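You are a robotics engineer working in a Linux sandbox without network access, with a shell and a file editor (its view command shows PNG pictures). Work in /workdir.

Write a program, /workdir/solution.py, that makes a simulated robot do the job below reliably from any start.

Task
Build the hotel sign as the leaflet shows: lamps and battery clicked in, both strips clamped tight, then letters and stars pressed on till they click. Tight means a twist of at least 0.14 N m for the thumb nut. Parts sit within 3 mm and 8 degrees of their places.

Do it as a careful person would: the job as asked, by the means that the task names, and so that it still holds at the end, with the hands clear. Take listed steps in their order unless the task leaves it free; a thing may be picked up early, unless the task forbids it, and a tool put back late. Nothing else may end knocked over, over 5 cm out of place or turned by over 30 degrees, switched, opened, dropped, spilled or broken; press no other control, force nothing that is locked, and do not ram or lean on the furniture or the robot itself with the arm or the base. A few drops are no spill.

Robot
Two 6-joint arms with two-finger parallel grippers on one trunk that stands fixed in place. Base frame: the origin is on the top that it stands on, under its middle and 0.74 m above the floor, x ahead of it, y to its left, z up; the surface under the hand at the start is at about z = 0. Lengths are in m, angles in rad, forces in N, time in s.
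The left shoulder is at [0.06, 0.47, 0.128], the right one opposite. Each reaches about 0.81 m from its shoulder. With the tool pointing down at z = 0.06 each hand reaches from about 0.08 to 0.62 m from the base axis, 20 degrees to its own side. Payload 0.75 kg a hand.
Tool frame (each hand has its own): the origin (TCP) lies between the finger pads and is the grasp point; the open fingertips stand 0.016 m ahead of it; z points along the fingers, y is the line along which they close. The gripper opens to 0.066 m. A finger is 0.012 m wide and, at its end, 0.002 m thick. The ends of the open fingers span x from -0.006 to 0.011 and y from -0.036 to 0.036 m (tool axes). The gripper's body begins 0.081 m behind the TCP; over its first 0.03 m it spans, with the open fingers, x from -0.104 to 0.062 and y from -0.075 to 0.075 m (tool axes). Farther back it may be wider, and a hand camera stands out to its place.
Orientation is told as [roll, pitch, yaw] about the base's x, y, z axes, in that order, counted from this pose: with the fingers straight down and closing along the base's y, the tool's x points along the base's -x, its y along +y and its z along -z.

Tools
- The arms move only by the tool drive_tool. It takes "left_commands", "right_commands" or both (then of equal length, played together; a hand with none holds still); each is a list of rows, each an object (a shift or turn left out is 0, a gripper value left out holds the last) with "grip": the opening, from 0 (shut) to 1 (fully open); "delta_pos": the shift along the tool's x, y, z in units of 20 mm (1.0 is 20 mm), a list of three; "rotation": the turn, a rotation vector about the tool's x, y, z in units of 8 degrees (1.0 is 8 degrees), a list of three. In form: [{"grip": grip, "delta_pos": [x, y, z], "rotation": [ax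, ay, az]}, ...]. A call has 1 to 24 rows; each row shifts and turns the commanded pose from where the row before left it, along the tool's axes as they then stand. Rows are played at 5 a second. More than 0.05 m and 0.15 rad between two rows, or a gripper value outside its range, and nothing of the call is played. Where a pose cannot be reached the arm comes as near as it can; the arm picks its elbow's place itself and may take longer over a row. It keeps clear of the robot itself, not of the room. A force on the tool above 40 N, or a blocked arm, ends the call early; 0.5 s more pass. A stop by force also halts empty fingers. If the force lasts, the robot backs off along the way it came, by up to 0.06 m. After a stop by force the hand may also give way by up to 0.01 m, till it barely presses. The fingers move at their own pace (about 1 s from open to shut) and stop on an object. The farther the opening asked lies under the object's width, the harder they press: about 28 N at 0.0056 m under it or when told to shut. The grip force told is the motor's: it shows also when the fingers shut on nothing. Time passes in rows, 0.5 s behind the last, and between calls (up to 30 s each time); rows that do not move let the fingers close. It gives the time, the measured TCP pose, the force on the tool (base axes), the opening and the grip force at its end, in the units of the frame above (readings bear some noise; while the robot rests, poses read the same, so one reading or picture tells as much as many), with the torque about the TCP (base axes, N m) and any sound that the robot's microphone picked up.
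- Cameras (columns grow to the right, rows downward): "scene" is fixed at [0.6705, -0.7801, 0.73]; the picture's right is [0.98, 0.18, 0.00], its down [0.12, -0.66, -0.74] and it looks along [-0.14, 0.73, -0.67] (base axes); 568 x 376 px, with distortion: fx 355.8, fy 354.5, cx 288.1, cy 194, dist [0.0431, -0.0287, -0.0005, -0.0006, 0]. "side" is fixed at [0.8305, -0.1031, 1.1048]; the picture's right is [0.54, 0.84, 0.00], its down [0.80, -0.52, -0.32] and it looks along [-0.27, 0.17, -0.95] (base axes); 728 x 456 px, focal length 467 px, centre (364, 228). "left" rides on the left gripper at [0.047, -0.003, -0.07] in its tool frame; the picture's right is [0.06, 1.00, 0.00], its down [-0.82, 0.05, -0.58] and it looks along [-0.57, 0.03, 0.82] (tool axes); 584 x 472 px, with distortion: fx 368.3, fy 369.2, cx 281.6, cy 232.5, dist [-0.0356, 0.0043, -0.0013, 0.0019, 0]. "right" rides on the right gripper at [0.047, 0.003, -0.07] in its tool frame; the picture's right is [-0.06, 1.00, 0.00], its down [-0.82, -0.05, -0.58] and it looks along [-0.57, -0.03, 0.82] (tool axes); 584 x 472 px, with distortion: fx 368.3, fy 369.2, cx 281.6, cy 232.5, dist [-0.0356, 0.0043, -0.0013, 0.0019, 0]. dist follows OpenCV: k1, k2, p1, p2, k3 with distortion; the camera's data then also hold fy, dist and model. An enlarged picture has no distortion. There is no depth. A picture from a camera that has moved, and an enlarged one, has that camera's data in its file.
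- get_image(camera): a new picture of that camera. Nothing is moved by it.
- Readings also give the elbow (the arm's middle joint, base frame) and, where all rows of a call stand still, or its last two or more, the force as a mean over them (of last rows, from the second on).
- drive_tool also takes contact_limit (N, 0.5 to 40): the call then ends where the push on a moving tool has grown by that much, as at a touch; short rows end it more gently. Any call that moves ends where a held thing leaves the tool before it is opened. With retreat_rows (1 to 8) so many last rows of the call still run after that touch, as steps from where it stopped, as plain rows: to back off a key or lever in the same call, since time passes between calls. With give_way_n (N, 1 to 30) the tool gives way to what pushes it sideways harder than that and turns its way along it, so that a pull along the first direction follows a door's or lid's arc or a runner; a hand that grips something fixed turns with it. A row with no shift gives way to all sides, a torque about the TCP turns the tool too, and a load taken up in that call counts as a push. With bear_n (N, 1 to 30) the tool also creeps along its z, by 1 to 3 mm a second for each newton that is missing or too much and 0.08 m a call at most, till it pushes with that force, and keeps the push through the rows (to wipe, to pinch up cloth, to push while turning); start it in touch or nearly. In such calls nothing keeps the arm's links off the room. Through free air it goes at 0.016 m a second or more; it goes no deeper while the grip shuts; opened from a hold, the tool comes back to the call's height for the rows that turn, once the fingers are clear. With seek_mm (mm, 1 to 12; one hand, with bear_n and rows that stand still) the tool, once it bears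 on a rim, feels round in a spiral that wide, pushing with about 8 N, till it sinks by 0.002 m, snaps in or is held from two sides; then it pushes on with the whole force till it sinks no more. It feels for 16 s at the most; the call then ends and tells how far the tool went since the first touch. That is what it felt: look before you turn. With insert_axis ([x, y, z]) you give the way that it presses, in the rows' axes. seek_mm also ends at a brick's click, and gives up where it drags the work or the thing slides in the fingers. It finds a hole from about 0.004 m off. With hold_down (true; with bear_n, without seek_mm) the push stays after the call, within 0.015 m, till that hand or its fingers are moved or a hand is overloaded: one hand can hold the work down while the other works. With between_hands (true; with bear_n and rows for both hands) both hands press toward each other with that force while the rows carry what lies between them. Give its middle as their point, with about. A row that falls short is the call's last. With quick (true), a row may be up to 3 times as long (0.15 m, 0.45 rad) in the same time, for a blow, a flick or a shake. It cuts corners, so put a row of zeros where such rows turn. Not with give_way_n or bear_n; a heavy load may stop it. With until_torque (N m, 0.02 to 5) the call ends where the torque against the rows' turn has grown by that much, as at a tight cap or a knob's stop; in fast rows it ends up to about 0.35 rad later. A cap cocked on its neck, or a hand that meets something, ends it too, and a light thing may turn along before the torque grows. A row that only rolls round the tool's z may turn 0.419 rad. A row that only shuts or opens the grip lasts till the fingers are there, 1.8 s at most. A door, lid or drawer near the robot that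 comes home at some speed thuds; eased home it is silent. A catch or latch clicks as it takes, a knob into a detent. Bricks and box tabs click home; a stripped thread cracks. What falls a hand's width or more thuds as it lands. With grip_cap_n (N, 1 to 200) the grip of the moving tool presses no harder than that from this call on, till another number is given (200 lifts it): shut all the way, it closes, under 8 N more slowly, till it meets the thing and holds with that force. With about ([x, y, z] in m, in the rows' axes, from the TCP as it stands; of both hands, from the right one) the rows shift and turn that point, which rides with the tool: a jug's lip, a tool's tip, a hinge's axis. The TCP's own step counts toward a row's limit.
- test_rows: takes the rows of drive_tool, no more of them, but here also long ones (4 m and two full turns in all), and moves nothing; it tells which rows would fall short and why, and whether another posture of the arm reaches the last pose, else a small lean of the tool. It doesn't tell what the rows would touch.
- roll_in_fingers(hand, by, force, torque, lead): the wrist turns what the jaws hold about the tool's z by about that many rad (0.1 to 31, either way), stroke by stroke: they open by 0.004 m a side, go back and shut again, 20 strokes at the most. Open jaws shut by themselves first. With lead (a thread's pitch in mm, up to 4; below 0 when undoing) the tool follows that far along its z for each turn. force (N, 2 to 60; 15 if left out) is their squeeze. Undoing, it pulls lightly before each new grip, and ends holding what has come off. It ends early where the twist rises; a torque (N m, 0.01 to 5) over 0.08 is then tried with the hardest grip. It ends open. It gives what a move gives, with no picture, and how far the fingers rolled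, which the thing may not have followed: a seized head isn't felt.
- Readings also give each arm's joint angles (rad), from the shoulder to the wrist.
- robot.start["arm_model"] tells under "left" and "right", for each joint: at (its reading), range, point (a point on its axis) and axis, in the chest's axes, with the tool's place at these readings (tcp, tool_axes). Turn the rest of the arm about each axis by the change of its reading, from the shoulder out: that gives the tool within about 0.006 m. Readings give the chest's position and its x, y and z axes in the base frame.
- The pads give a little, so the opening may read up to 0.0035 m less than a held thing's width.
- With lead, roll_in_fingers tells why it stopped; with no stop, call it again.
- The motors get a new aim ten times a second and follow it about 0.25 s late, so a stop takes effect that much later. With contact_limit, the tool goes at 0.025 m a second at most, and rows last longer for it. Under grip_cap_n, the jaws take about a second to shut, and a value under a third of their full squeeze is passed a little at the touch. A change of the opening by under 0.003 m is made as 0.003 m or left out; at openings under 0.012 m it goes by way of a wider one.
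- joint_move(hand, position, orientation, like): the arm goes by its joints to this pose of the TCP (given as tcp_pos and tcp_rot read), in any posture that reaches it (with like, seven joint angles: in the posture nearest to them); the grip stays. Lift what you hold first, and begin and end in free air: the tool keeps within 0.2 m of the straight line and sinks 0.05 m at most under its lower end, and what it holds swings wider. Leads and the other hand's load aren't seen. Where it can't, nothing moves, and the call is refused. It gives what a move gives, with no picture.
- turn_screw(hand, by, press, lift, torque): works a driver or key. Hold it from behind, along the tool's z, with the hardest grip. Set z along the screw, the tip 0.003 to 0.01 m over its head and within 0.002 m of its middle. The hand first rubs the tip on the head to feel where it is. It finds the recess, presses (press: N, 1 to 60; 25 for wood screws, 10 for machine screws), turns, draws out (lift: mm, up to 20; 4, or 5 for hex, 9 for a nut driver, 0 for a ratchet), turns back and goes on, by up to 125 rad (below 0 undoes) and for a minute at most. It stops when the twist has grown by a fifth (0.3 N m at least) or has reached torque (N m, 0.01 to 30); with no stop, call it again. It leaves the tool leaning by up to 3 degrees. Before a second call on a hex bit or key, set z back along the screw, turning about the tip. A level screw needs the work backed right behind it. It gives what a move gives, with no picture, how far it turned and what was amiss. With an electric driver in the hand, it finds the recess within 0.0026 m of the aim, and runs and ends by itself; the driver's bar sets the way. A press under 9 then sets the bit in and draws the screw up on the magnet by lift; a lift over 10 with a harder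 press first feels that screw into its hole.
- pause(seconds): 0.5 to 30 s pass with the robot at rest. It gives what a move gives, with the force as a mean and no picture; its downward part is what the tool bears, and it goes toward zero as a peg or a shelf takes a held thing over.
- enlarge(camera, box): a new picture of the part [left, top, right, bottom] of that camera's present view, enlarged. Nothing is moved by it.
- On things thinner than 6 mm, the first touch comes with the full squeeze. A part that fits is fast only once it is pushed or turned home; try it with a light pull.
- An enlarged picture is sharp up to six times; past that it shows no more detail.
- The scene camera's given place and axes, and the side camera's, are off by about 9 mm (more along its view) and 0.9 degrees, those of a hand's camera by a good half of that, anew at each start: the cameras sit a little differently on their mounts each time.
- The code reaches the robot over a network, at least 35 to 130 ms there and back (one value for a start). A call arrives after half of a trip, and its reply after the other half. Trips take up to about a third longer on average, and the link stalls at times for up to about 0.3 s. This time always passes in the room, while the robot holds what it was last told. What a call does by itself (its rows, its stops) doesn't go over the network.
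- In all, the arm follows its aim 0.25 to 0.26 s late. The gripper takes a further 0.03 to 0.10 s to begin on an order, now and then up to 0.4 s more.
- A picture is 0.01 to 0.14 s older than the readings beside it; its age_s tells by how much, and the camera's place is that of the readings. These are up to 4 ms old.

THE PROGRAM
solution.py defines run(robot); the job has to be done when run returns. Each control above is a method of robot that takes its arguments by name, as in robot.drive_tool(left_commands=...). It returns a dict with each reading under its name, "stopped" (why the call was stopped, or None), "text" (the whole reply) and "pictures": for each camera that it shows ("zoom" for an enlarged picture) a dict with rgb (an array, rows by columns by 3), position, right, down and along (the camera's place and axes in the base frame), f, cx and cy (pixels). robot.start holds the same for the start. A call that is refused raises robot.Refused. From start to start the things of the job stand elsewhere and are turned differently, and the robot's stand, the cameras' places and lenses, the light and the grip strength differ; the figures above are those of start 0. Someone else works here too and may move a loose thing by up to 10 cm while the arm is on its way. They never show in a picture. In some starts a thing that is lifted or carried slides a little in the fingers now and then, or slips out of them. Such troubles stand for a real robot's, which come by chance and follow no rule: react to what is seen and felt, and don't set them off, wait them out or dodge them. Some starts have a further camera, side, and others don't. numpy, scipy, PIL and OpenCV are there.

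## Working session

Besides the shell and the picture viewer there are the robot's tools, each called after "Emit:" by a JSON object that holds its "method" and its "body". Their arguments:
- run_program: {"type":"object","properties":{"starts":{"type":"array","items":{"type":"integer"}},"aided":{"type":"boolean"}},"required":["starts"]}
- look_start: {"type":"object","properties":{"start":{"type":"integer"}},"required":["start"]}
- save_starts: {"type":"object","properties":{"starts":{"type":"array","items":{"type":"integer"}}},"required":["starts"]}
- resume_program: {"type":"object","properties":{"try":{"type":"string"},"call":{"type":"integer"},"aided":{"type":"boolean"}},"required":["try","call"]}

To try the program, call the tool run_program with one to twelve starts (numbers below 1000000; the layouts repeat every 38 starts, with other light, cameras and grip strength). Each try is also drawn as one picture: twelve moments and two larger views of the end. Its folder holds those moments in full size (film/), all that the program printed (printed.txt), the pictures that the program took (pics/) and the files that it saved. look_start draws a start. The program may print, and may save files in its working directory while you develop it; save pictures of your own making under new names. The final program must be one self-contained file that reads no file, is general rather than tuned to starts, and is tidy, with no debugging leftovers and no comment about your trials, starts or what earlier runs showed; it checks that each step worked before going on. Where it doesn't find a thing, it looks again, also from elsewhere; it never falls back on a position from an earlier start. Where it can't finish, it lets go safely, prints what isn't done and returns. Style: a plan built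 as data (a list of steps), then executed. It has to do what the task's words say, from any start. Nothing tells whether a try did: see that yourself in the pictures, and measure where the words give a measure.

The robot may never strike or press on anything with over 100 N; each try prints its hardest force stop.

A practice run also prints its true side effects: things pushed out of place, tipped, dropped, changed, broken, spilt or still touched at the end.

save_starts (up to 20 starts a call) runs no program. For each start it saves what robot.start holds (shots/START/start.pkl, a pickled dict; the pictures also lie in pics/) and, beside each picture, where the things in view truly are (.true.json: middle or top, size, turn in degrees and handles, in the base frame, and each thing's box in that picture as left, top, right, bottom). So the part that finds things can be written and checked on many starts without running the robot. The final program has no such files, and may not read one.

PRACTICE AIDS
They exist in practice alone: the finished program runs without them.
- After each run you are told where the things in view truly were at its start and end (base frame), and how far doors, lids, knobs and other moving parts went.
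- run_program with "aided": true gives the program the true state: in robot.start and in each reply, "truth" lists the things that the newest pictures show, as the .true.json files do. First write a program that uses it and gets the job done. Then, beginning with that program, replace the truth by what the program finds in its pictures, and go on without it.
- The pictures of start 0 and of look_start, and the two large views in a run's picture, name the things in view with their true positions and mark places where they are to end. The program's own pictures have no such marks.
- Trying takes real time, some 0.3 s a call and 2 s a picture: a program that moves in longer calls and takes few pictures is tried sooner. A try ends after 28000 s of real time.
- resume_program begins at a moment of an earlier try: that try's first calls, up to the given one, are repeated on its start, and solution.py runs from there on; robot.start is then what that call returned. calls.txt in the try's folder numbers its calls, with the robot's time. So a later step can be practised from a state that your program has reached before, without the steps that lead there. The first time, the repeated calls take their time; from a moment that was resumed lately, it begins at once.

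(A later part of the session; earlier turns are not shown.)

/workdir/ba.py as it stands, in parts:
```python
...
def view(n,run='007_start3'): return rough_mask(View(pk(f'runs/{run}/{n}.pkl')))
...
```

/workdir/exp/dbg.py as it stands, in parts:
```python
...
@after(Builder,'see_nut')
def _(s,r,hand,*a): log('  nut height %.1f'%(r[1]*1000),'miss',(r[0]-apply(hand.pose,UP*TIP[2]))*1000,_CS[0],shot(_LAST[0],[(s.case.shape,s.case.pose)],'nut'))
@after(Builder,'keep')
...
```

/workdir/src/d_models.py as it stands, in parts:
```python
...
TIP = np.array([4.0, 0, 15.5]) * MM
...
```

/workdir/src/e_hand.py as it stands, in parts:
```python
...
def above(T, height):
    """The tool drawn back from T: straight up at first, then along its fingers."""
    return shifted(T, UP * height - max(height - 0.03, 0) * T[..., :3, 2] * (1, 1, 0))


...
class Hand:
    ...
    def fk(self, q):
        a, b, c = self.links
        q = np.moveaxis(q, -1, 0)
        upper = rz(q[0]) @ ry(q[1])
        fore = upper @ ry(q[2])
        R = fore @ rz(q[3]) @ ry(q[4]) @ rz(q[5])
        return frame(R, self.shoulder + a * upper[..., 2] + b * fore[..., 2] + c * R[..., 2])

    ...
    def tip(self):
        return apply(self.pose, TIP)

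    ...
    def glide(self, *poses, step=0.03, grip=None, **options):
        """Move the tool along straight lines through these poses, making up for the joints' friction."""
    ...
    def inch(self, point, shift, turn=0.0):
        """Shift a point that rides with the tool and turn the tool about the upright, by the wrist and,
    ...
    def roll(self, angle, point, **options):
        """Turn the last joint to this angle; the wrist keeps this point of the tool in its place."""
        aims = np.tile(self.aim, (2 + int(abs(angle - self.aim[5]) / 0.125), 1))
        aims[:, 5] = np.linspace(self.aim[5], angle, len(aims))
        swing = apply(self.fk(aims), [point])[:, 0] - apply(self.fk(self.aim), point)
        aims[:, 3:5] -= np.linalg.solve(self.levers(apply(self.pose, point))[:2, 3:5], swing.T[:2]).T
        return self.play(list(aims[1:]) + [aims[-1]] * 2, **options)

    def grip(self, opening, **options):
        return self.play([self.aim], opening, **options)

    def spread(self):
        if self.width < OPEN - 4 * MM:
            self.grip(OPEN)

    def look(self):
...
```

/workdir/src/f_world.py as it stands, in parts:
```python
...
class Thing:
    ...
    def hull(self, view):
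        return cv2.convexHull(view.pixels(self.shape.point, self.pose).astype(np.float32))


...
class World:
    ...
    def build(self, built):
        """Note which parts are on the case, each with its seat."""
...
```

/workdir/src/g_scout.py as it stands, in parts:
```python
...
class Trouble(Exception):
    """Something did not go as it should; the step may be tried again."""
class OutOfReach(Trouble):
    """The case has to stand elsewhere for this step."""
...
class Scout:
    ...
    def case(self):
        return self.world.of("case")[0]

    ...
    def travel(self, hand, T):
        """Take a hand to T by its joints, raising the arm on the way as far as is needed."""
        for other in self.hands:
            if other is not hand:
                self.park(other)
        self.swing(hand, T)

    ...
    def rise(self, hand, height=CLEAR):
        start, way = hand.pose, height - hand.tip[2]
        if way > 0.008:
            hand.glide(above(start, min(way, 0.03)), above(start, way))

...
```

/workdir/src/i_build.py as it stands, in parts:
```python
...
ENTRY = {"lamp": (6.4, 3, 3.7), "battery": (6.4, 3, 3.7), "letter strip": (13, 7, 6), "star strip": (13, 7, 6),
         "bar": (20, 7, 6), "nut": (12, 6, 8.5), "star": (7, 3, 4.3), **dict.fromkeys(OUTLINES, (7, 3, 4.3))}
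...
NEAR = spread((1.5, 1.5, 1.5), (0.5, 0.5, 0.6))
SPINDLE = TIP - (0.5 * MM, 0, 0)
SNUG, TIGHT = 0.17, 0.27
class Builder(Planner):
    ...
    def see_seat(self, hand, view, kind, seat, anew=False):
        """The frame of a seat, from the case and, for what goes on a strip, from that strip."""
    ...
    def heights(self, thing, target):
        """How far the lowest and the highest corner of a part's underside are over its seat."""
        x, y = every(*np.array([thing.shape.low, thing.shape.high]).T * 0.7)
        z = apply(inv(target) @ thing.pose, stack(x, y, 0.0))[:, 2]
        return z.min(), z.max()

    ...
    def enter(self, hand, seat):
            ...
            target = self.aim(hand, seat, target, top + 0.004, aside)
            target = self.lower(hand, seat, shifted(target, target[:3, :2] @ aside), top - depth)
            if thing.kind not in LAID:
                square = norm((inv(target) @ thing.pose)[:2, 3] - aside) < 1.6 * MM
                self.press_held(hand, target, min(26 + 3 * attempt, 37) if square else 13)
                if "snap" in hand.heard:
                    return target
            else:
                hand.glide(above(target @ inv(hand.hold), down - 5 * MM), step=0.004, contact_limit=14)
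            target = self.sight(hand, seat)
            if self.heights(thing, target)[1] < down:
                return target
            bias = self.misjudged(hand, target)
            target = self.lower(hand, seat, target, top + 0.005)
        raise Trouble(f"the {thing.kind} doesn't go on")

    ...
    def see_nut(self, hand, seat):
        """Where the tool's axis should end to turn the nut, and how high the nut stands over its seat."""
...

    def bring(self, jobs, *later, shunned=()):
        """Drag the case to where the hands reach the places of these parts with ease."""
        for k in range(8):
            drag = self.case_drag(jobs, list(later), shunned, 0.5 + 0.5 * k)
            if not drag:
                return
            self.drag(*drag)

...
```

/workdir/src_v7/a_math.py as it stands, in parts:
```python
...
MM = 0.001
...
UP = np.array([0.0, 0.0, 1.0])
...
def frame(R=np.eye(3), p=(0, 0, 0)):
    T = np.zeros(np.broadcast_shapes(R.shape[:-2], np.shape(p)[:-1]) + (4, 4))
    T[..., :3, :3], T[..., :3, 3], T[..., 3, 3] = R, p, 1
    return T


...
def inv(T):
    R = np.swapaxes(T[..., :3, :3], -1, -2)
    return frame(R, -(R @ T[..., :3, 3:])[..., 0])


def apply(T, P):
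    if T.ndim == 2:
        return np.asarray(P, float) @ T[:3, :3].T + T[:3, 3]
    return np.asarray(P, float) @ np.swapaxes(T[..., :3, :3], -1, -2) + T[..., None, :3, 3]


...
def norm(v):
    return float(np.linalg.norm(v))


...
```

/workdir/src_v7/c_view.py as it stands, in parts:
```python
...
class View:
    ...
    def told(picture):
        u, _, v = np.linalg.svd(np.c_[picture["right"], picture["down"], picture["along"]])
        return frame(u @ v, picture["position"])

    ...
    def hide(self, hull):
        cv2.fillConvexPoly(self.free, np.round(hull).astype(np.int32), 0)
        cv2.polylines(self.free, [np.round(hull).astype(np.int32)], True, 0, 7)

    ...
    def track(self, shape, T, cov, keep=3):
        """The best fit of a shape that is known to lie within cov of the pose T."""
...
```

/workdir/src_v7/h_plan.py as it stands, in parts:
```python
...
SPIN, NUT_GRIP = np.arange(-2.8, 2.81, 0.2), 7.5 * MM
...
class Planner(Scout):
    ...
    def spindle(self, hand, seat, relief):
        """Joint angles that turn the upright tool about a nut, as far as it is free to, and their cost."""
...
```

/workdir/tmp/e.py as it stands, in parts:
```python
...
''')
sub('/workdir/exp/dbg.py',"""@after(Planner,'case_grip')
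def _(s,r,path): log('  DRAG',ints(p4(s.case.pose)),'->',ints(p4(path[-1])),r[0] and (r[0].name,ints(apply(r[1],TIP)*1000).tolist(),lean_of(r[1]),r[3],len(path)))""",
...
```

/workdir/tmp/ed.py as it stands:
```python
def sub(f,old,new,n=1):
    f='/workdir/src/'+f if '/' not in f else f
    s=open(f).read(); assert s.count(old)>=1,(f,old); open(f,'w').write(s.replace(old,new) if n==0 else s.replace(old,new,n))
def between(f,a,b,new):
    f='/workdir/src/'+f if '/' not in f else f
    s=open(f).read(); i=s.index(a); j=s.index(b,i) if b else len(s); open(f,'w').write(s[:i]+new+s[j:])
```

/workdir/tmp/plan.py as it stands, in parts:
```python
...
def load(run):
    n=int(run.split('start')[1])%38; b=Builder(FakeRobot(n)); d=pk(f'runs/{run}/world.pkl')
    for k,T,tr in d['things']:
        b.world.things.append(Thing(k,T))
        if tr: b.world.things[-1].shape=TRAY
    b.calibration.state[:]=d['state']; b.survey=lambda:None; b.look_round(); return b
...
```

```bash
cd /workdir && cat src/g_scout.py src/j_run.py && cat tmp/ed.py && grep -n "def spindle" -A28 src/h_plan.py && grep -n "NUT_GRIP\|^TIP\|^FINGER" src/*.py
```

```text
# ---------------------------------------------------------------- getting about and looking round

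class Trouble(Exception):
    """Something did not go as it should; the step may be tried again."""


class OutOfReach(Trouble):
    """The case has to stand elsewhere for this step."""


CLEAR = 0.075
LOOKOUTS = ((0.52, 0.30, 0.42), (0.60, 0.18, 0.30), (0.60, 0.40, 0.30), (0.40, 0.38, 0.30), (0.40, 0.14, 0.30))


class Scout:
    """Moves the hands through free air and keeps the picture of the world up to date."""

    def __init__(self, robot):
        self.robot, self.world = robot, World()
        self.hands = self.left, self.right = Hand(robot, "left"), Hand(robot, "right")
        self.calibration = Calibration(self.hands)
        self.expected = dict(COUNT)

    @property
    def case(self):
        return self.world.of("case")[0]

    def missing(self, *kinds):
        return {kind: self.expected[kind] - len(self.world.of(kind)) for kind in kinds or self.expected}

    # moving

    def headroom(self, hand, path):
        """The least room that a hand and its load have along a path of joint angles."""
        relief = self.world.relief(hand.load)
        q = np.vstack([np.linspace(a, b, 4 + int(14 * np.abs(b - a).max())) for a, b in zip(path, path[1:])])
        T = hand.fk(q + hand.error)
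        over, beside = relief.gaps(hand, T, hand.width)
        room = np.minimum(over[2] - 0.012, beside - 0.006)
        if hand.load:
            P = apply(T @ hand.hold, hand.load.shape.point[::7])
            room = np.minimum(room, np.minimum(P[..., 2] - relief.height(P, 5), relief.from_leaflet(P)).min(-1) - 0.012)
        return room.min() - min(room[0], room[-1], 0)

    def travel(self, hand, T):
        """Take a hand to T by its joints, raising the arm on the way as far as is needed."""
        for other in self.hands:
            if other is not hand:
                self.park(other)
        self.swing(hand, T)

    def swing(self, hand, T):
        self.rise(hand)
        start, goal, paths = hand.q, hand.joints_for(T), []
        for lift in (0, 0.08, 0.16, 0.3, 0.5):
            up = np.array([0, -lift, 0, 0, 0, 0])
            paths += [[start, goal]] if not lift else [[start, goal + up, goal], [start, start + up, goal],
                                                        [start, start + up, goal + up, goal]]
        for q in max(paths, key=lambda path: min(self.headroom(hand, path), -1e-4))[1:]:
            q, hand.parked = np.clip(q, LOW, HIGH), False
            if hand.jump(q + hand.lag.mean(0))["stopped"] and norm(hand.q - q) > 0.1:
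                raise Trouble("the arm was stopped on its way")

    def rise(self, hand, height=CLEAR):
        start, way = hand.pose, height - hand.tip[2]
        if way > 0.008:
            hand.glide(above(start, min(way, 0.03)), above(start, way))

    def park(self, hand):
        if not hand.parked:
            self.swing(hand, tool_at((0.37, 0.45 * hand.side, 0.22), hand.side * -0.3))
            hand.parked = True

    # looking

    def viewpoint(self, hand, point, distance, slant=0.0, heading=None):
        """A pose from which the hand's camera has this point in its view."""
        yaw, lean, far = every(np.arange(24) * 15 * DEG, np.arange(-15, 41, 5) * DEG, (1, 1.2, 1.5))
        T = tool_at((0, 0, 0), yaw, lean)
        camera = T @ hand.mount
        ray = camera[:, :3, :3] @ unit(np.array([0, -0.1, 1]))
        T = shifted(T, np.asarray(point) - (distance * far)[:, None] * ray - camera[:, :3, 3])
        cost = 3 * np.abs(np.arccos(-ray[:, 2]) - slant) + 4 * (far - 1) + 0.2 * np.abs(hand.ik(T) - hand.q).max(1)
        cost += 0.4 * self.world.relief().cost(hand, T, OPEN, 0.025)
        cost += np.where(apply(T, TIP[None])[:, 0, 2] < CLEAR, np.inf, 0)
        if heading is not None:
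            cost += 2 * np.abs(wrap(yaw - heading))
        return T[cost.argmin()] if np.isfinite(cost.min()) else None

    def peek(self, hand, point, distance, slant=0.0, heading=None):
        """Go and take a picture of a point; a list with that picture, or an empty one."""
        T = self.viewpoint(hand, point, distance, slant, heading)
        if T is None:
            return []
        self.travel(hand, T)
        hand.spread()
        return [hand.look()]

    def see_case(self, hand, view, doubt=spread((3, 3, 0.5), (0.3, 0.3, 1)), moved=1.5, anew=True):
        """Find the case in a picture, anew if it isn't where it was, and learn from it. It may have
        been moved by about so many mm."""
        case = self.case
        unsure = self.calibration.unsure(hand, case.pose)
        fit = view.track(case.shape, case.pose, doubt + unsure)
        if anew and fit.support < 0.62:
            starts = [case.pose] + [T for _, T in self.world.guesses(view, case.kind, case.shape)[:3]]
            starts += [T @ flat(0, 0, 0, math.pi) for T in starts[1:]]
            wide = spread((8, 8, 1), (0.3, 0.3, 3)) + unsure
            other = max((view.track(case.shape, level(T, 0), wide) for T in starts), key=lambda f: f.support * f.share ** 0.3)
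            fit = other if other.support > max(fit.support + 0.08, 0.6) else fit
        if fit.support < (0.5 if anew else 0.38):
            return None
        seen = self.calibration.learn(hand, view, fit, moved)
        case.pose = level(seen, 0)
        return seen

    def calibrate(self, hand):
        heading = math.atan2(*(self.case.pose[:3, 3] - hand.shoulder)[1::-1])
        seen = 0
        for distance, slant, turn in ((0.25, 30, 0.9), (0.22, 45, 0), (0.25, 30, -0.9), (0.3, 15, 1.6), (0.3, 15, -1.6)):
            if seen < 3:
                for view in self.peek(hand, self.case.pose[:3, 3], distance, slant * DEG, heading + turn * hand.side):
                    seen += self.see_case(hand, view, moved=0) is not None
        if seen < 2:
            raise Trouble(f"the {hand.name} hand's camera can't make out the case")

    def find_case(self):
        for hand in (self.right, self.left):
            for y in (-0.04, -0.16, 0.08):
                for view in self.peek(hand, (0.52, y, 0), 0.36, 20 * DEG):
                    if self.world.find([view], {"case": 1}, spread((5, 5, 8), (4, 4, 0))):
                        return self.see_case(hand, view, spread(8, 3))
        raise Trouble("the case is nowhere to be seen")

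    def find_leaflet(self, hand):
        """The arms pass close over the leaflet's corners, so its place has to be known well."""
        world = self.world
        rough = world.of("leaflet")
        middle = np.mean([apply(t.pose, (0, 0.06, 0)) for t in rough], 0)
        for shift in (0, 0.12, -0.12):
            views = self.peek(hand, middle + (0, shift, 0), 0.36, 15 * DEG)
            if world.find(views, {"leaflet": 1}, spread((10, 4, 4), 1.5)):
                world.things = [t for t in world.things if t not in rough]
                return

    def find_all(self, views, anywhere=False):
        world = self.world
        world.find(views, self.missing("board"), spread((3, 3, 1), 1))
        world.find(views, self.missing(*RAILED[:2]), spread((3, 3, 8), 0), anywhere)
        world.mark_tray()
        world.find(views, {kind: n for kind, n in self.missing().items() if kind not in FURNITURE}, anywhere=anywhere)

    def nearer(self, point):
        return min(self.hands, key=lambda hand: norm(point - hand.shoulder))

    def hunt(self, kind, near, tries):
        """Look for a missing thing from ever more places, beginning with those near a point."""
        places = [np.r_[near[:2], 0]] + list(stack(*every((0.3, 0.42, 0.54, 0.66), np.arange(-0.54, 0.55, 0.12)), 0))
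        for k, place in enumerate(sorted(places, key=lambda p: norm(p - places[0]))[:tries]):
            if self.missing(kind)[kind] > 0:
                self.find_all(self.peek(self.nearer(place), place, 0.25, 15 * DEG * (k % 2)), anywhere=tries > 12)

    def home(self, kind):
        """The middle of the board on which a kind is handed out."""
        tray = kind in RAILED + ("battery", "nut")
        boards = [t.pose[:3, 3] for t in self.world.of("board") if (t.shape is TRAY) == tray]
        return boards[0] if boards else self.case.pose[:3, 3]

    def survey(self):
        world = self.world
        if not world.find([View(self.robot.start["pictures"]["scene"])], {"leaflet": 1}, spread((12, 8, 8), 2)):
            world.things += [Thing("leaflet", leaning(x, y, 0)) for x in (0.29, 0.35) for y in (-0.17, 0.17)]
        self.find_case()
        views = []
        for hand in (self.right, self.left):
            self.calibrate(hand)
            if hand is self.right:
                self.find_leaflet(hand)
            views += [view for x, y, distance in LOOKOUTS for view in self.peek(hand, (x, y * hand.side, 0), distance)]
        self.find_all(views)
        for kind in self.expected:
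            if kind not in FURNITURE:
                self.hunt(kind, self.home(kind), 10)


# ---------------------------------------------------------------- the plan

Step = namedtuple("Step", "title skill arguments")


def make_plan():
    def places(kind, z, *xys):
        return [(kind, flat(x * MM, y * MM, z * MM)) for x, y in xys]

    lamps, battery = places("lamp", FLOOR, *LAMP_PLACES), places("battery", FLOOR, BATTERY_PLACE)
    strips = places("letter strip", RIM, (0, -ROW)) + places("star strip", RIM, (0, ROW))
    bars = places("bar", RIM + STRIP, (-END, 0), (END, 0))
    nuts = places("nut", RIM + STRIP + BAR, (-END, 0), (END, 0))
    letters = [job for letter, x in LETTER_X.items() for job in places(letter, RIM + STRIP, (x, -ROW))]
    stars = places("star", RIM + STRIP, *((x, ROW) for x in STAR_X))
    return [
        Step("look round", Builder.look_round, ()),
        Step("set the case within reach", Builder.bring, (lamps, battery + strips + bars + nuts, letters + stars)),
        *(Step("click in a lamp", Builder.click, job) for job in lamps),
        Step("set the case within reach", Builder.bring, (battery + strips + bars + nuts, letters + stars)),
        *(Step("click in the battery", Builder.click, job) for job in battery),
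        *(Step(f"lay on the {job[0]}", Builder.lay, job) for job in strips),
        *(Step("lay on a clamp bar", Builder.lay, job) for job in bars),
        *(step for job in nuts for step in (Step("put on a thumb nut", Builder.lay, job),
                                            Step("tighten that nut", Builder.tighten, job))),
        Step("set the case within reach", Builder.bring, (letters + stars,)),
        *(Step(f"press on the {job[0]}", Builder.click, job) for job in letters + stars),
        Step("take the hands away", Builder.clear, ()),
    ]


def perform(builder, step, tries=10):
    """Do a step, with a fresh look and a new try after each trouble; tells whether it got done."""
    trouble, shunned = None, []
    for _ in range(tries):
        try:
            if trouble:
                builder.recover()
            if isinstance(trouble, OutOfReach):
                shunned.append(builder.case.pose)
                builder.bring([step.arguments] * 3, shunned=shunned)
            step.skill(builder, *step.arguments)
            return True
        except (Trouble, builder.robot.Refused) as error:
            trouble = error
            print(f"{step.title}: {error}")
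    return False


def run(robot):
    builder, plan = Builder(robot), make_plan()
    for k, step in enumerate(plan):
        if not perform(builder, step):
            print("Not done:", "; ".join(s.title for s in plan[k:-1]))
            perform(builder, Step("let go", Builder.recover, ()), 2)
            perform(builder, plan[-1], 2)
            return
    print("The sign is built.")
def sub(f,old,new,n=1):
    f='/workdir/src/'+f if '/' not in f else f
    s=open(f).read(); assert s.count(old)>=1,(f,old); open(f,'w').write(s.replace(old,new) if n==0 else s.replace(old,new,n))
def between(f,a,b,new):
    f='/workdir/src/'+f if '/' not in f else f
    s=open(f).read(); i=s.index(a); j=s.index(b,i) if b else len(s); open(f,'w').write(s[:i]+new+s[j:])
269:    def spindle(self, hand, seat, relief):
270-        """Joint angles that turn the upright tool about a nut, as far as it is free to, and their cost."""
271-        q = np.tile(hand.ik(frame(DOWN, seat[:3, 3] + UP * (TIP[2] + NUT_GRIP))), (len(SPIN), 1))
272-        q[:, 5] = SPIN
273-        cost = relief.cost(hand, hand.fk(q), 34 * MM)
274-        run = longest_run(np.isfinite(cost))
275-        if run.stop - run.start < 8 or norm(hand.fk(q[0])[:2, 3] - seat[:2, 3]) > MM:
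276-            return q[:0], np.inf
277-        return q[run], 2 * cost[run].mean() + 2 * (1 - len(cost[run]) / len(SPIN))
278-
279-    # the case
280-
281-    def case_grips(self):
282-        strips = [(x, seat[1, 3] / MM, RIM + 0.5, 90, 50, 0) for kind, seat in self.world.built
283-                  if kind in RAILED[:2] for x in (-95, -45, 0, 45, 95)]
284-        return strips or CASE_GRIPS
285-
286-    def crowding(self, relief, xy, yaw):
287-        """How close the case comes to other things at these places: 0 with room round it, 40 and more touching."""
288-        P = apply(flat(xy[..., 0], xy[..., 1], 0, yaw), OUTLINE)
289-        gap = relief.from_leaflet(P).min(-1)
290-        hits = [(relief.height(P, margin) > MM).any(-1) | (gap < 0.012 + MARGINS[margin] * MM) for margin in (1, 3, 5)]
291-        outside = (P[..., 0].min(-1) < 0.26) | (xy[..., 0] > 0.62) | (np.abs(P[..., 1]).max(-1) > 0.4)
292-        return 40 * hits[0] + 6 * (hits[1] | outside) + 0.5 * hits[2]
293-
294-    def labour(self, jobs, xy, yaw):
295-        """How hard it is to set these parts in with the case at each of these places."""
296-        places, tight = self.spots(0.027, self.case)
297-        shared = np.min([sum(self.ease[hand].grip(places, way * DEG) for hand in self.hands)
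src/d_models.py:139:FINGER = ((9.2, 0, 15.5), (-1.1, 0, 15.5), (-15, 3.65, -25), (15.1, 14.1, -15))
src/d_models.py:140:TIP = np.array([4.0, 0, 15.5]) * MM
src/h_plan.py:34:SPIN, NUT_GRIP = np.arange(-2.8, 2.81, 0.2), 7.5 * MM
src/h_plan.py:271:        q = np.tile(hand.ik(frame(DOWN, seat[:3, 3] + UP * (TIP[2] + NUT_GRIP))), (len(SPIN), 1))
src/i_build.py:335:        return target[:3, 3] + UP * NUT_GRIP, height
```

```bash
cd /workdir && grep -n "^ENTRY" -A2 src_v7/i_build.py; grep -n "def threaded" -A8 src_v7/i_build.py; grep -n "def enter" -A32 src_v7/i_build.py; grep -n "def lay" -A12 src_v7/i_build.py; ls runs | tail -3; ls runs/025* | head
```

```text
6:ENTRY = {"lamp": (6.4, 3), "battery": (6.4, 3), "letter strip": (13, 7), "star strip": (13, 7), "bar": (20, 7),
7-         "nut": (12, 6), "star": (7, 3), **dict.fromkeys(OUTLINES, (7, 3))}
8-THUMB = {"O": [(-12, 0), (12, 0)], "E": [(-12, 0), (-12, 0)], "L": [(-12, 5), (3, -15)]}
218:    def threaded(self, thing, target):
219-        return self.heights(thing, target)[1] < (ENTRY[thing.kind][0] - 2.7) * MM
220-
221-    def misjudged(self, hand, target):
222-        """A part that stands level on top of its pegs is at a known height. If it is seen at another, its
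223-        distance from the camera is misjudged, and so it is seen this far beside its true place."""
224-        seen = inv(target) @ hand.load.pose
225-        ray = seen[:3, 3] - (inv(target) @ hand.pose @ hand.mount)[:3, 3]
226-        error = np.clip(seen[2, 3] - ENTRY[hand.load.kind][0] * MM, -1.5 * MM, 2 * MM)
186:    def enter(self, hand, seat):
187-        """Thread the held part onto its pegs, pressing if it is one that clicks; gives the seat's frame."""
188-        thing, bias = hand.load, np.zeros(2)
189-        top, depth = np.array(ENTRY[thing.kind]) * MM
190-        self.travel(hand, above(self.case.pose @ seat @ inv(hand.hold), CLEAR))
191-        self.scene = apply(self.case.pose, seat[:3, 3])
192-        target = self.sight(hand, seat, anew=True)
193-        for attempt, feeling in enumerate(FEELING):
194-            askew = tilt_of(inv(target) @ thing.pose) > 3 * DEG or np.ptp(self.heights(thing, target)) > 4 * MM
195-            for height in (top + 0.02, top + 0.007) if askew or not attempt else ():
196-                T = above(target @ inv(hand.hold), height)
197-                if not np.isfinite(hand.strain(T)):
198-                    raise Trouble(f"the place of the {thing.kind} is no longer within reach")
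199-                hand.glide(T, step=0.015)
200-                target = self.sight(hand, seat)
201-            if not np.isfinite(firmness(thing.kind, inv(hand.hold)[None], 3)[0]):
202-                raise Trouble(f"the {thing.kind} has slid in the fingers")
203-            aside = bias + feeling
204-            target = self.aim(hand, seat, target, top + 0.004, aside)
205-            target = self.lower(hand, seat, shifted(target, target[:3, :2] @ aside), top - depth)
206-            if thing.kind not in LAID:
207-                square = norm((inv(target) @ thing.pose)[:2, 3] - aside) < 1.6 * MM
208-                self.press_held(hand, target, min(26 + 3 * attempt, 37) if square else 13)
209-                if "snap" in hand.heard:
210-                    return target
211-                target = self.sight(hand, seat)
212-                bias = self.misjudged(hand, target)
213-            if self.threaded(thing, target):
214-                return target
215-            target = self.lower(hand, seat, target, top + 0.005)
216-        raise Trouble(f"the {thing.kind} doesn't go on")
217-
218-    def threaded(self, thing, target):
300:    def lay(self, kind, seat):
301-        hand, seat = self.fetch(kind, seat)
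302-        thing, target = hand.load, self.enter(hand, seat)
303-        if kind != "nut":
304-            hand.glide(above(target @ inv(hand.hold), MM), step=0.005)
305-        self.let_go(hand)
306-        off = inv(self.see_laid(hand, thing, seat, (9 if kind == "nut" else 2.5) * MM)) @ thing.pose
307-        self.keep(thing, seat @ (flat(0, 0, off[2, 3]) if kind == "nut" else level(off, 0)))
308-
309-    def see_nut(self, hand, seat):
310-        """Where the tool's axis should end to turn the nut, and how high the nut stands over its seat."""
311-        view, (_, last) = hand.look(), self.world.built[-1]
312-        nut = Thing("nut", self.case.pose @ last)
025_start37
025_start5
025_start8
runs/025_start1:
calls.txt
film
film.png
log.txt
pics
printed.txt
solution.py
step01.pkl
step02.pkl
```

```bash
cd /workdir && export PYTHONPATH=$PYTHONPATH:. && cat > tmp/e1.py <<'EOF'
import sys; sys.path.insert(0,'tmp')
from ed import *
sub('i_build.py','''            else:
                hand.glide(above(target @ inv(hand.hold), down - 5 * MM), step=0.004, contact_limit=14)
''','''            elif self.heights(thing, target)[1] < top - 2 * MM:
                hand.glide(above(target @ inv(hand.hold), down - 5 * MM), step=0.005)
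''')
sub('i_build.py','''        error = np.clip(seen[2, 3] - ENTRY[hand.load.kind][0] * MM, -1.5 * MM, 2 * MM)
''','''        error = np.clip(seen[2, 3] - ENTRY[hand.load.kind][0] * MM, -1.5 * MM, 2 * MM)
''')
between('i_build.py','    def see_nut(','    def bring(','''    def see_nut(self, hand, seat):
        """Where the fingertips should be to turn the nut, and how high the nut stands over its seat."""
        view, (_, last) = hand.look(), self.world.built[-1]
        nut = Thing("nut", self.case.pose @ last)
        nut.pose = view.track(nut.shape, nut.pose, NEAR + spread((0.5, 0.5, 1.5), 0)).pose
        view.hide(nut.hull(view))
        camera, target = view.camera, self.see_seat(hand, view, "nut", seat)
        height = (inv(target) @ view.camera @ inv(camera) @ nut.pose)[2, 3]
        self.world.build(self.world.built[:-1] + [("nut", above(seat, max(height, 0)))])
        return target[:3, 3] + UP * NUT_GRIP, height

    def tighten(self, kind, seat):
        relief = self.world.relief()
        hand = min(self.hands, key=lambda h: self.spindle(h, self.case.pose @ seat, relief)[1])
        q, cost = self.spindle(hand, self.case.pose @ seat, relief)
        if not np.isfinite(cost):
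            raise OutOfReach("no hand can turn the nut where it is")
        self.scene = apply(self.case.pose, seat[:3, 3])
        (first, last), upright = q[[0, -1], 5] - hand.error[5], hand.fk(q[0])
        self.travel(hand, above(upright, 0.06))
        hand.spread()
        self.see_seat(hand, hand.look(), "case", np.eye(4), anew=True)
        for height in (0.025, 0.002):
            goal, R = self.see_nut(hand, seat)[0], upright[:3, :3]
            hand.glide(frame(R, goal + UP * height - R @ SPINDLE), grip=32 * MM, step=0.015)
        for _ in range(math.ceil(70 / (last - first))):
            for _ in range(3):
                goal, height = self.see_nut(hand, seat)
                point = apply(hand.pose, SPINDLE)
                if norm((goal - point) * (1, 1, 0.55)) < 1.4 * MM:
                    break
                hand.inch(point, goal - point)
            hand.grip(0)
            tight = self.twist(hand, last)
            hand.grip(32 * MM)
            if tight:
                self.rise(hand)
                if height > 2.5 * MM:
                    raise Trouble("the nut is stiff but not down")
                return self.world.build(self.world.built[:-1] + [("nut", seat)])
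            for _ in range(3):
                if hand.tip[2] < goal[2] - 3.5 * MM:
                    hand.inch(hand.tip, UP * (goal[2] - hand.tip[2]))
            hand.roll(first, SPINDLE)
        raise Trouble("the nut doesn't come tight")

    def check_nut(self, hand):
        if abs(hand.width - 21 * MM) > 3 * MM:
            raise Trouble("the fingers have no hold of the nut")

    def twist(self, hand, last):
        """Turn the nut till the wrist is at its end or it is tight, which is then told."""
        self.check_nut(hand)
        hand.roll(last, SPINDLE, until_torque=SNUG)
        for _ in range(20):
            self.check_nut(hand)
            if hand.torque > TIGHT or hand.q[5] > last - 0.1:
                break
            hand.roll(hand.q[5] + 0.2, SPINDLE)
        tight = hand.torque > TIGHT
        if hand.torque > 0.1:
            hand.roll(hand.q[5], SPINDLE)
        return tight

''')
sub('/workdir/exp/dbg.py',"apply(hand.pose,UP*TIP[2])","apply(hand.pose,SPINDLE)")
EOF
python3 tmp/e1.py && ./mk.sh exp/none.py && for s in 5 37 22 3 1; do echo == $s; grep -n "STEP 1[35]" -A70 runs/025_start$s/log.txt | grep " roll " | tail -5 | cut -c1-210; done
```

```text
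== 5
697-     r roll #651 t 740.8 tip [ 437.7 -142.5   41. ] dq [   0    2    2    0   -5 5596] lag [  0 -24  -7   0   8   6] F [0.3 1.4 0.1] Mz 0.04 w 20.2 30.1  
699-     r roll #653 t 745.8 tip [ 439.9 -145.2   42.5] dq [   -1    -2    -2    -5     0 -5587] lag [  1 -22  -5   1   4  -7] F [ 1.   0.8 -0.5] Mz -0.03 w 32.0 0.0  
704-     r roll #658 t 752.0 tip [ 431.8 -145.6   41.4] dq [  -4    0    2    3    0 4280] lag [  0 -26  -4   0   0   0] F [-1.4 -0.9  0.2] Mz -0.19 w 20.5 29.9 stopped in row 13 (right hand): the torque grew b
705-     r roll #659 t 753.2 tip [ 432.6 -145.6   41.3] dq [  2   0   0  -7   0 153] lag [ -2 -26  -4   7   0  47] F [ 0.7 -1.7  3.5] Mz 0.4 w 20.5 30.3  
706-     r roll #660 t 754.4 tip [ 432.6 -145.6   41.3] dq [ 0  0  0  0  0 -1] lag [ -2 -26  -4   7   0   1] F [-0.3 -1.9  0.2] Mz -0.15 w 20.5 30.5  
== 37
708-     l roll #647 t 747.1 tip [477.4 139.7  41.3] dq [  2   0   0   0  -2 196] lag [ -2 -26  -4   0   2   4] F [ 1.9 -1.5  0.8] Mz 0.01 w 0.0 25.7  
709-     l roll #648 t 748.3 tip [477.4 139.   41.9] dq [  0   0  -2   0   3 194] lag [ -2 -26  -2   0  -1   6] F [-4.3  4.4 -2. ] Mz 0.03 w 0.0 26.1  
710-     l roll #649 t 749.4 tip [478.5 137.9  41.9] dq [  0   0   0   2  -5 193] lag [ -2 -26  -2  -2   4   7] F [ 5.9 -4.4  1.7] Mz 0.01 w 0.0 25.6  
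711-     l roll #650 t 750.6 tip [477.5 137.7  41.3] dq [  0   0   2   0   2 194] lag [ -2 -26  -4  -2   2   6] F [ 2.1 -0.9  0.4] Mz -0.01 w 0.0 25.8  
713-     l roll #652 t 756.5 tip [473.9 133.8  41.3] dq [  -21     0     0   -21     4 -5604] lag [  1 -26  -4   3   0  -4] F [-1.9  1.1  0.1] Mz 0.01 w 32.0 0.1  
== 22
681-     r roll #625 t 708.1 tip [372.9 -68.   42.3] dq [   0    1    0    4    0 5587] lag [ -2 -23  -6  -1   1   7] F [-4.2 -6.  -0.1] Mz 0.07 w 20.3 32.9  
683-     r roll #627 t 713.0 tip [376.1 -70.6  42.3] dq [   -2    -1     2     2    -2 -5599] lag [  0 -22  -8   1   3  -1] F [-1.6 -2.3 -1.3] Mz 0.02 w 32.0 0.1  
686-     r roll #630 t 718.2 tip [363.4 -67.1  41.9] dq [   9   -1    1   11    3 4274] lag [  0 -27  -4   0   0   0] F [-4.4  0.1  3.1] Mz -0.31 w 19.9 32.4 stopped in row 14 (right hand): the torque grew by t
687-     r roll #631 t 719.3 tip [364.7 -67.4  41.9] dq [  0   0   0  -6   0 140] lag [  0 -27  -4   6   0  60] F [-0.9  0.7 -0.1] Mz 0.41 w 19.9 33.3  
688-     r roll #632 t 720.5 tip [364.2 -66.8  41.9] dq [  0   0   0   4  -1 -16] lag [  0 -27  -4   2   1  16] F [-1.   3.2  2.3] Mz -0.22 w 19.5 32.9  
== 3
== 1
630-     l roll #580 t 595.5 tip [370.7 117.1  43.4] dq [  0   0   0   0   0 188] lag [ -2 -25  -2   2   0  12] F [ 1.9  2.9 -0.2] Mz -0.01 w 0.0 25.6  
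631-     l roll #581 t 596.7 tip [370.7 116.3  43.4] dq [  0   0   0   0   0 191] lag [ -2 -25  -2   2   0   9] F [ 1.9  2.9 -0.3] Mz 0.01 w 0.0 25.5  
632-     l roll #582 t 597.8 tip [370.7 115.1  44. ] dq [  0   0  -2  -1   1 195] lag [ -2 -25   0   3  -1   5] F [ 1.   2.3 -0.5] Mz 0.0 w 0.0 25.0  
633-     l roll #583 t 599.0 tip [369.7 113.9  44. ] dq [  0   0   0  -4   0 192] lag [ -2 -25   0   7  -1   8] F [ 0.1  2.9 -0.9] Mz 0.07 w 0.0 25.8  
635-     l roll #585 t 604.1 tip [362.8 108.5  43.5] dq [  -16     0     2   -10    -7 -5633] lag [  9 -25  -2  12   0   3] F [ 2.8 -3.5  1.3] Mz -0.05 w 31.9 0.0  
```

Emit:
{"method": "run_program", "body": {"starts": [3,1,8,30,0,2]}}

```text
start 3: the program ran to its end; ended at 1407 s after 1066 calls; force stops 0; side effects: none; picture: runs/026_start3/film.png
truly, at the start (base frame, m): light box case middle [0.424, -0.127, 0.024], turned -106.0 degrees; letter strip middle [0.48, -0.443, 0.022], turned 180.0 degrees; star strip middle [0.48, -0.525, 0.022], turned 180.0 degrees; clamp bar middle [0.41, -0.379, 0.02], turned 90.0 degrees; clamp bar middle [0.41, -0.327, 0.02], turned 90.0 degrees; lamp module middle [0.448, 0.153, 0.013], turned -6.0 degrees; lamp module middle [0.324, 0.314, 0.01], turned -88.0 degrees; lamp module middle [0.429, 0.33, 0.01], turned -172.0 degrees; lamp module middle [0.352, 0.264, 0.013], turned -165.0 degrees; battery pack middle [0.535, -0.355, 0.014], turned 90.0 degrees; thumb nut middle [0.582, -0.386, 0.013], turned 121.0 degrees; thumb nut middle [0.6, -0.328, 0.013], turned 90.0 degrees; h-shaped letter middle [0.517, 0.195, 0.013], turned 90.0 degrees; o-shaped letter middle [0.588, 0.136, 0.013], turned -97.0 degrees; t-shaped letter middle [0.586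, 0.302, 0.013], turned 69.0 degrees; e-shaped letter middle [0.348, 0.139, 0.013], turned 125.0 degrees
truly, at the end (base frame, m): light box case middle [0.37, -0.084, 0.024], turned -78.0 degrees; letter strip middle [0.336, -0.092, 0.028], turned -78.0 degrees; star strip middle [0.403, -0.077, 0.028], turned -78.0 degrees; clamp bar middle [0.396, -0.212, 0.031], turned -78.0 degrees; clamp bar middle [0.343, 0.043, 0.031], turned 102.0 degrees; lamp module middle [0.398, -0.048, 0.013], turned -78.0 degrees; lamp module middle [0.32, -0.017, 0.013], turned 102.0 degrees; lamp module middle [0.335, -0.092, 0.013], turned 102.0 degrees; lamp module middle [0.351, -0.166, 0.013], turned 102.0 degrees; battery pack middle [0.416, -0.138, 0.014], turned -78.0 degrees; thumb nut middle [0.343, 0.044, 0.042], turned -97.0 degrees; thumb nut middle [0.397, -0.213, 0.042], turned -16.0 degrees; h-shaped letter middle [0.317, -0.002, 0.034], turned 102.0 degrees; o-shaped letter middle [0.327, -0.047, 0.034], turned -78.0 degrees; t-shaped letter middle [0.336, -0.092, 0.034], turned -78.0 degrees; e-shaped letter middle [0.346, -0.137, 0.034], turned -78.0 degrees
click in a lamp: the lamp isn't where it was
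lay on the letter strip: the letter strip has slipped out of the fingers
lay on the star strip: the star strip isn't where it was
DONE

start 1: the program ran to its end; ended at 1903 s after 1644 calls; force stops 0; side effects: none; picture: runs/026_start1/film.png
truly, at the start (base frame, m): light box case middle [0.543, -0.051, 0.024], turned 26.0 degrees; letter strip middle [0.543, -0.338, 0.022], turned -179.0 degrees; star strip middle [0.544, -0.42, 0.022], turned -179.0 degrees; clamp bar middle [0.472, -0.275, 0.02], turned 91.0 degrees; clamp bar middle [0.472, -0.223, 0.02], turned 91.0 degrees; lamp module middle [0.395, 0.164, 0.011], turned -146.0 degrees; lamp module middle [0.456, 0.3, 0.013], turned -113.0 degrees; lamp module middle [0.414, 0.395, 0.013], turned -152.0 degrees; lamp module middle [0.351, 0.42, 0.007], turned -120.0 degrees; battery pack middle [0.618, -0.23, 0.014], turned 63.0 degrees; thumb nut middle [0.556, -0.224, 0.013], turned -98.0 degrees; thumb nut middle [0.679, -0.23, 0.013], turned 123.0 degrees; h-shaped letter middle [0.544, 0.359, 0.013], turned 91.0 degrees; o-shaped letter middle [0.652, 0.249, 0.013], turned 106.0 degrees; t-shaped letter middle [0.657, 0.332, 0.013], turned -4.0 degrees; e-shaped letter middle [0.633, 0.16, 0.011], turned 76.0 degrees
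truly, at the end (base frame, m): light box case middle [0.43, -0.03, 0.024], turned -100.0 degrees; letter strip middle [0.396, -0.024, 0.028], turned -100.0 degrees; star strip middle [0.465, -0.036, 0.028], turned -100.0 degrees; clamp bar middle [0.454, 0.099, 0.031], turned -100.0 degrees; clamp bar middle [0.407, -0.158, 0.031], turned -100.0 degrees; lamp module middle [0.396, -0.023, 0.013], turned -100.0 degrees; lamp module middle [0.382, -0.098, 0.013], turned -100.0 degrees; lamp module middle [0.409, 0.051, 0.013], turned 80.0 degrees; lamp module middle [0.47, -0.006, 0.013], turned -100.0 degrees; battery pack middle [0.454, -0.097, 0.014], turned 80.0 degrees; thumb nut middle [0.453, 0.099, 0.042], turned -110.0 degrees; thumb nut middle [0.407, -0.159, 0.042], turned 19.0 degrees; h-shaped letter middle [0.412, 0.067, 0.034], turned 80.0 degrees; o-shaped letter middle [0.404, 0.021, 0.034], turned -100.0 degrees; t-shaped letter middle [0.396, -0.024, 0.034], turned -100.0 degrees; e-shaped letter middle [0.388, -0.069, 0.034], turned -100.0 degrees
put on a thumb nut: the nut isn't where it was
press on the star: the star has slid in the fingers
press on the star: the star has slipped out of the fingers
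press on the star: the star isn't where it was
press on the star: no way is seen to bring the star to its place
press on the star: no way is seen to bring the star to its place
press on the star: no way is seen to bring the star to its place
press on the star: no way is seen to bring the star to its place
press on the star: the fingers met something on their way down
DONE

start 8: the program ran to its end; ended at 2142 s after 1704 calls; force stops 1, the hardest at 41 N; side effects: none; picture: runs/026_start8/film.png
truly, at the start (base frame, m): light box case middle [0.533, -0.023, 0.024], turned -106.0 degrees; letter strip middle [0.53, -0.343, 0.022], turned 180.0 degrees; star strip middle [0.53, -0.425, 0.022], turned 180.0 degrees; clamp bar middle [0.46, -0.279, 0.02], turned 90.0 degrees; clamp bar middle [0.46, -0.227, 0.02], turned 90.0 degrees; lamp module middle [0.489, 0.155, 0.009], turned 0.0 degrees; lamp module middle [0.365, 0.42, 0.01], turned -148.0 degrees; lamp module middle [0.451, 0.381, 0.013], turned 119.0 degrees; lamp module middle [0.389, 0.364, 0.013], turned 132.0 degrees; battery pack middle [0.562, -0.252, 0.014], turned 120.0 degrees; thumb nut middle [0.65, -0.28, 0.013], turned 90.0 degrees; thumb nut middle [0.613, -0.29, 0.013], turned 11.0 degrees; h-shaped letter middle [0.63, 0.293, 0.013], turned -35.0 degrees; o-shaped letter middle [0.598, 0.167, 0.013], turned -173.0 degrees; t-shaped letter middle [0.624, 0.354, 0.013], turned -76.0 degrees; e-shaped letter middle [0.52, 0.248, 0.013], turned -171.0 degrees
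truly, at the end (base frame, m): light box case middle [0.449, -0.046, 0.024], turned -93.0 degrees; letter strip middle [0.414, -0.045, 0.028], turned -93.0 degrees; star strip middle [0.483, -0.047, 0.028], turned -93.0 degrees; clamp bar middle [0.455, 0.085, 0.031], turned -93.0 degrees; clamp bar middle [0.442, -0.176, 0.031], turned -93.0 degrees; lamp module middle [0.485, -0.017, 0.013], turned -93.0 degrees; lamp module middle [0.41, -0.12, 0.013], turned -93.0 degrees; lamp module middle [0.414, -0.044, 0.013], turned 87.0 degrees; lamp module middle [0.418, 0.032, 0.013], turned -93.0 degrees; battery pack middle [0.481, -0.109, 0.014], turned 87.0 degrees; thumb nut middle [0.443, -0.177, 0.042], turned 21.0 degrees; thumb nut middle [0.455, 0.085, 0.042], turned 127.0 degrees; h-shaped letter middle [0.418, 0.047, 0.034], turned 87.0 degrees; o-shaped letter middle [0.416, 0.001, 0.034], turned -93.0 degrees; t-shaped letter middle [0.414, -0.045, 0.034], turned -93.0 degrees; e-shaped letter middle [0.412, -0.091, 0.034], turned -93.0 degrees
click in a lamp: no way is seen to bring the lamp to its place
click in a lamp: no way is seen to bring the lamp to its place
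put on a thumb nut: the nut isn't where it was
press on the star: the star has slipped out of the fingers
press on the star: the star isn't where it was
press on the star: no way is seen to bring the star to its place
press on the star: no star is to be found
press on the star: no star is to be found
press on the star: no way is seen to bring the star to its place
press on the star: no star is to be found
press on the star: no star is to be found
FAILED at 24 press on the star

start 30: the program ran to its end; ended at 1522 s after 1172 calls; force stops 0; side effects: none; picture: runs/026_start30/film.png
truly, at the start (base frame, m): light box case middle [0.568, -0.132, 0.024], turned 76.0 degrees; letter strip middle [0.555, -0.449, 0.022], turned 178.0 degrees; star strip middle [0.551, -0.531, 0.022], turned 178.0 degrees; clamp bar middle [0.487, -0.382, 0.02], turned 88.0 degrees; clamp bar middle [0.489, -0.33, 0.02], turned 88.0 degrees; lamp module middle [0.407, 0.084, 0.013], turned 23.0 degrees; lamp module middle [0.503, 0.201, 0.013], turned 5.0 degrees; lamp module middle [0.341, 0.315, 0.007], turned -111.0 degrees; lamp module middle [0.477, 0.246, 0.013], turned -159.0 degrees; battery pack middle [0.613, -0.363, 0.014], turned 88.0 degrees; thumb nut middle [0.573, -0.341, 0.013], turned 171.0 degrees; thumb nut middle [0.679, -0.339, 0.013], turned 88.0 degrees; h-shaped letter middle [0.567, 0.195, 0.013], turned 90.0 degrees; o-shaped letter middle [0.655, 0.065, 0.012], turned -148.0 degrees; t-shaped letter middle [0.629, 0.297, 0.013], turned 60.0 degrees; e-shaped letter middle [0.554, 0.085, 0.013], turned 169.0 degrees
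truly, at the end (base frame, m): light box case middle [0.524, -0.217, 0.024], turned 164.0 degrees; letter strip middle [0.535, -0.184, 0.028], turned 163.0 degrees; star strip middle [0.514, -0.251, 0.028], turned 164.0 degrees; clamp bar middle [0.398, -0.18, 0.031], turned 164.0 degrees; clamp bar middle [0.65, -0.254, 0.031], turned 164.0 degrees; lamp module middle [0.543, -0.259, 0.013], turned -17.0 degrees; lamp module middle [0.461, -0.162, 0.013], turned -16.0 degrees; lamp module middle [0.534, -0.183, 0.014], turned -16.0 degrees; lamp module middle [0.607, -0.205, 0.013], turned -16.0 degrees; battery pack middle [0.455, -0.233, 0.014], turned 164.0 degrees; thumb nut middle [0.65, -0.254, 0.042], turned -110.0 degrees; thumb nut middle [0.399, -0.18, 0.042], turned 161.0 degrees; h-shaped letter middle [0.623, -0.21, 0.034], turned -16.0 degrees; o-shaped letter middle [0.579, -0.197, 0.034], turned 164.0 degrees; t-shaped letter middle [0.535, -0.184, 0.034], turned 164.0 degrees; e-shaped letter middle [0.491, -0.17, 0.034], turned 163.0 degrees
tighten that nut: no hand can turn the nut where it is
tighten that nut: no hand can turn the nut where it is
DONE

start 0: the program ran to its end; ended at 1037 s after 802 calls; force stops 0; side effects: none; picture: runs/026_start0/film.png
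truly, at the start (base frame, m): light box case middle [0.547, 0.026, 0.024], turned 162.0 degrees; letter strip middle [0.53, -0.343, 0.022], turned 180.0 degrees; star strip middle [0.53, -0.425, 0.022], turned 180.0 degrees; clamp bar middle [0.46, -0.279, 0.02], turned 90.0 degrees; clamp bar middle [0.46, -0.227, 0.02], turned 90.0 degrees; lamp module middle [0.469, 0.162, 0.01], turned -167.0 degrees; lamp module middle [0.35, 0.291, 0.007], turned -51.0 degrees; lamp module middle [0.504, 0.389, 0.013], turned -68.0 degrees; lamp module middle [0.343, 0.384, 0.007], turned 113.0 degrees; battery pack middle [0.585, -0.255, 0.014], turned 90.0 degrees; thumb nut middle [0.65, -0.28, 0.013], turned 90.0 degrees; thumb nut middle [0.65, -0.228, 0.013], turned 90.0 degrees; h-shaped letter middle [0.628, 0.43, 0.011], turned -15.0 degrees; o-shaped letter middle [0.683, 0.166, 0.011], turned 69.0 degrees; t-shaped letter middle [0.588, 0.37, 0.013], turned 90.0 degrees; e-shaped letter middle [0.57, 0.177, 0.013], turned -61.0 degrees
truly, at the end (base frame, m): light box case middle [0.461, 0.009, 0.024], turned -93.0 degrees; letter strip middle [0.426, 0.011, 0.028], turned -93.0 degrees; star strip middle [0.497, 0.007, 0.028], turned -93.0 degrees; clamp bar middle [0.468, 0.14, 0.031], turned 87.0 degrees; clamp bar middle [0.454, -0.122, 0.031], turned -93.0 degrees; lamp module middle [0.498, 0.037, 0.013], turned -93.0 degrees; lamp module middle [0.426, 0.011, 0.013], turned -93.0 degrees; lamp module middle [0.43, 0.087, 0.013], turned -93.0 degrees; lamp module middle [0.422, -0.065, 0.013], turned 87.0 degrees; battery pack middle [0.493, -0.055, 0.014], turned 87.0 degrees; thumb nut middle [0.468, 0.14, 0.042], turned 178.0 degrees; thumb nut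 middle [0.454, -0.122, 0.042], turned 0.0 degrees; h-shaped letter middle [0.431, 0.102, 0.034], turned 87.0 degrees; o-shaped letter middle [0.683, 0.066, 0.007], turned 44.0 degrees; t-shaped letter middle [0.588, 0.37, 0.013], turned 90.0 degrees; e-shaped letter middle [0.569, 0.179, 0.013], turned -66.0 degrees
press on the O: the O isn't where it was
press on the O: the O isn't where it was
press on the O: the O isn't where it was
press on the O: the O isn't where it was
press on the O: the O isn't where it was
press on the O: the O isn't where it was
press on the O: the O isn't where it was
press on the O: the O isn't where it was
FAILED at 18 press on the O

start 2: the program ran to its end; ended at 1499 s after 1184 calls; force stops 1, the hardest at 40 N; side effects: none; picture: runs/026_start2/film.png
truly, at the start (base frame, m): light box case middle [0.54, -0.031, 0.024], turned -16.0 degrees; letter strip middle [0.53, -0.393, 0.022], turned 180.0 degrees; star strip middle [0.53, -0.475, 0.022], turned 180.0 degrees; clamp bar middle [0.46, -0.329, 0.02], turned 90.0 degrees; clamp bar middle [0.4, -0.276, 0.017], turned -89.0 degrees; lamp module middle [0.386, 0.148, 0.013], turned 179.0 degrees; lamp module middle [0.342, 0.288, 0.007], turned 169.0 degrees; lamp module middle [0.416, 0.247, 0.013], turned 55.0 degrees; lamp module middle [0.357, 0.353, 0.007], turned -15.0 degrees; battery pack middle [0.557, -0.306, 0.014], turned -101.0 degrees; thumb nut middle [0.65, -0.33, 0.013], turned 90.0 degrees; thumb nut middle [0.65, -0.278, 0.013], turned 90.0 degrees; h-shaped letter middle [0.567, 0.245, 0.013], turned 90.0 degrees; o-shaped letter middle [0.65, 0.191, 0.013], turned -94.0 degrees; t-shaped letter middle [0.629, 0.315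, 0.013], turned 1.0 degrees; e-shaped letter middle [0.549, 0.111, 0.011], turned -90.0 degrees
truly, at the end (base frame, m): light box case middle [0.407, -0.029, 0.024], turned -92.0 degrees; letter strip middle [0.372, -0.027, 0.028], turned -93.0 degrees; star strip middle [0.442, -0.031, 0.028], turned -93.0 degrees; clamp bar middle [0.413, 0.102, 0.031], turned 87.0 degrees; clamp bar middle [0.401, -0.16, 0.031], turned 87.0 degrees; lamp module middle [0.376, 0.048, 0.013], turned -92.0 degrees; lamp module middle [0.372, -0.028, 0.013], turned -92.0 degrees; lamp module middle [0.443, -0.001, 0.013], turned 88.0 degrees; lamp module middle [0.369, -0.104, 0.013], turned 88.0 degrees; battery pack middle [0.439, -0.093, 0.014], turned -93.0 degrees; thumb nut middle [0.413, 0.102, 0.042], turned 27.0 degrees; thumb nut middle [0.402, -0.16, 0.042], turned 177.0 degrees; h-shaped letter middle [0.376, 0.065, 0.034], turned -93.0 degrees; o-shaped letter middle [0.374, 0.019, 0.034], turned -93.0 degrees; t-shaped letter middle [0.372, -0.027, 0.034], turned -93.0 degrees; e-shaped letter middle [0.37, -0.073, 0.034], turned -93.0 degrees
set the case within reach: the fingers met something on their way down
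press on the T: the T hasn't come down on its seat
press on the T: the T lies badly in the fingers
press on the star: the star hasn't come down on its seat
press on the star: the star has slipped out of the fingers
press on the star: the star has slipped out of the fingers
press on the star: the star isn't where it was
DONE
```

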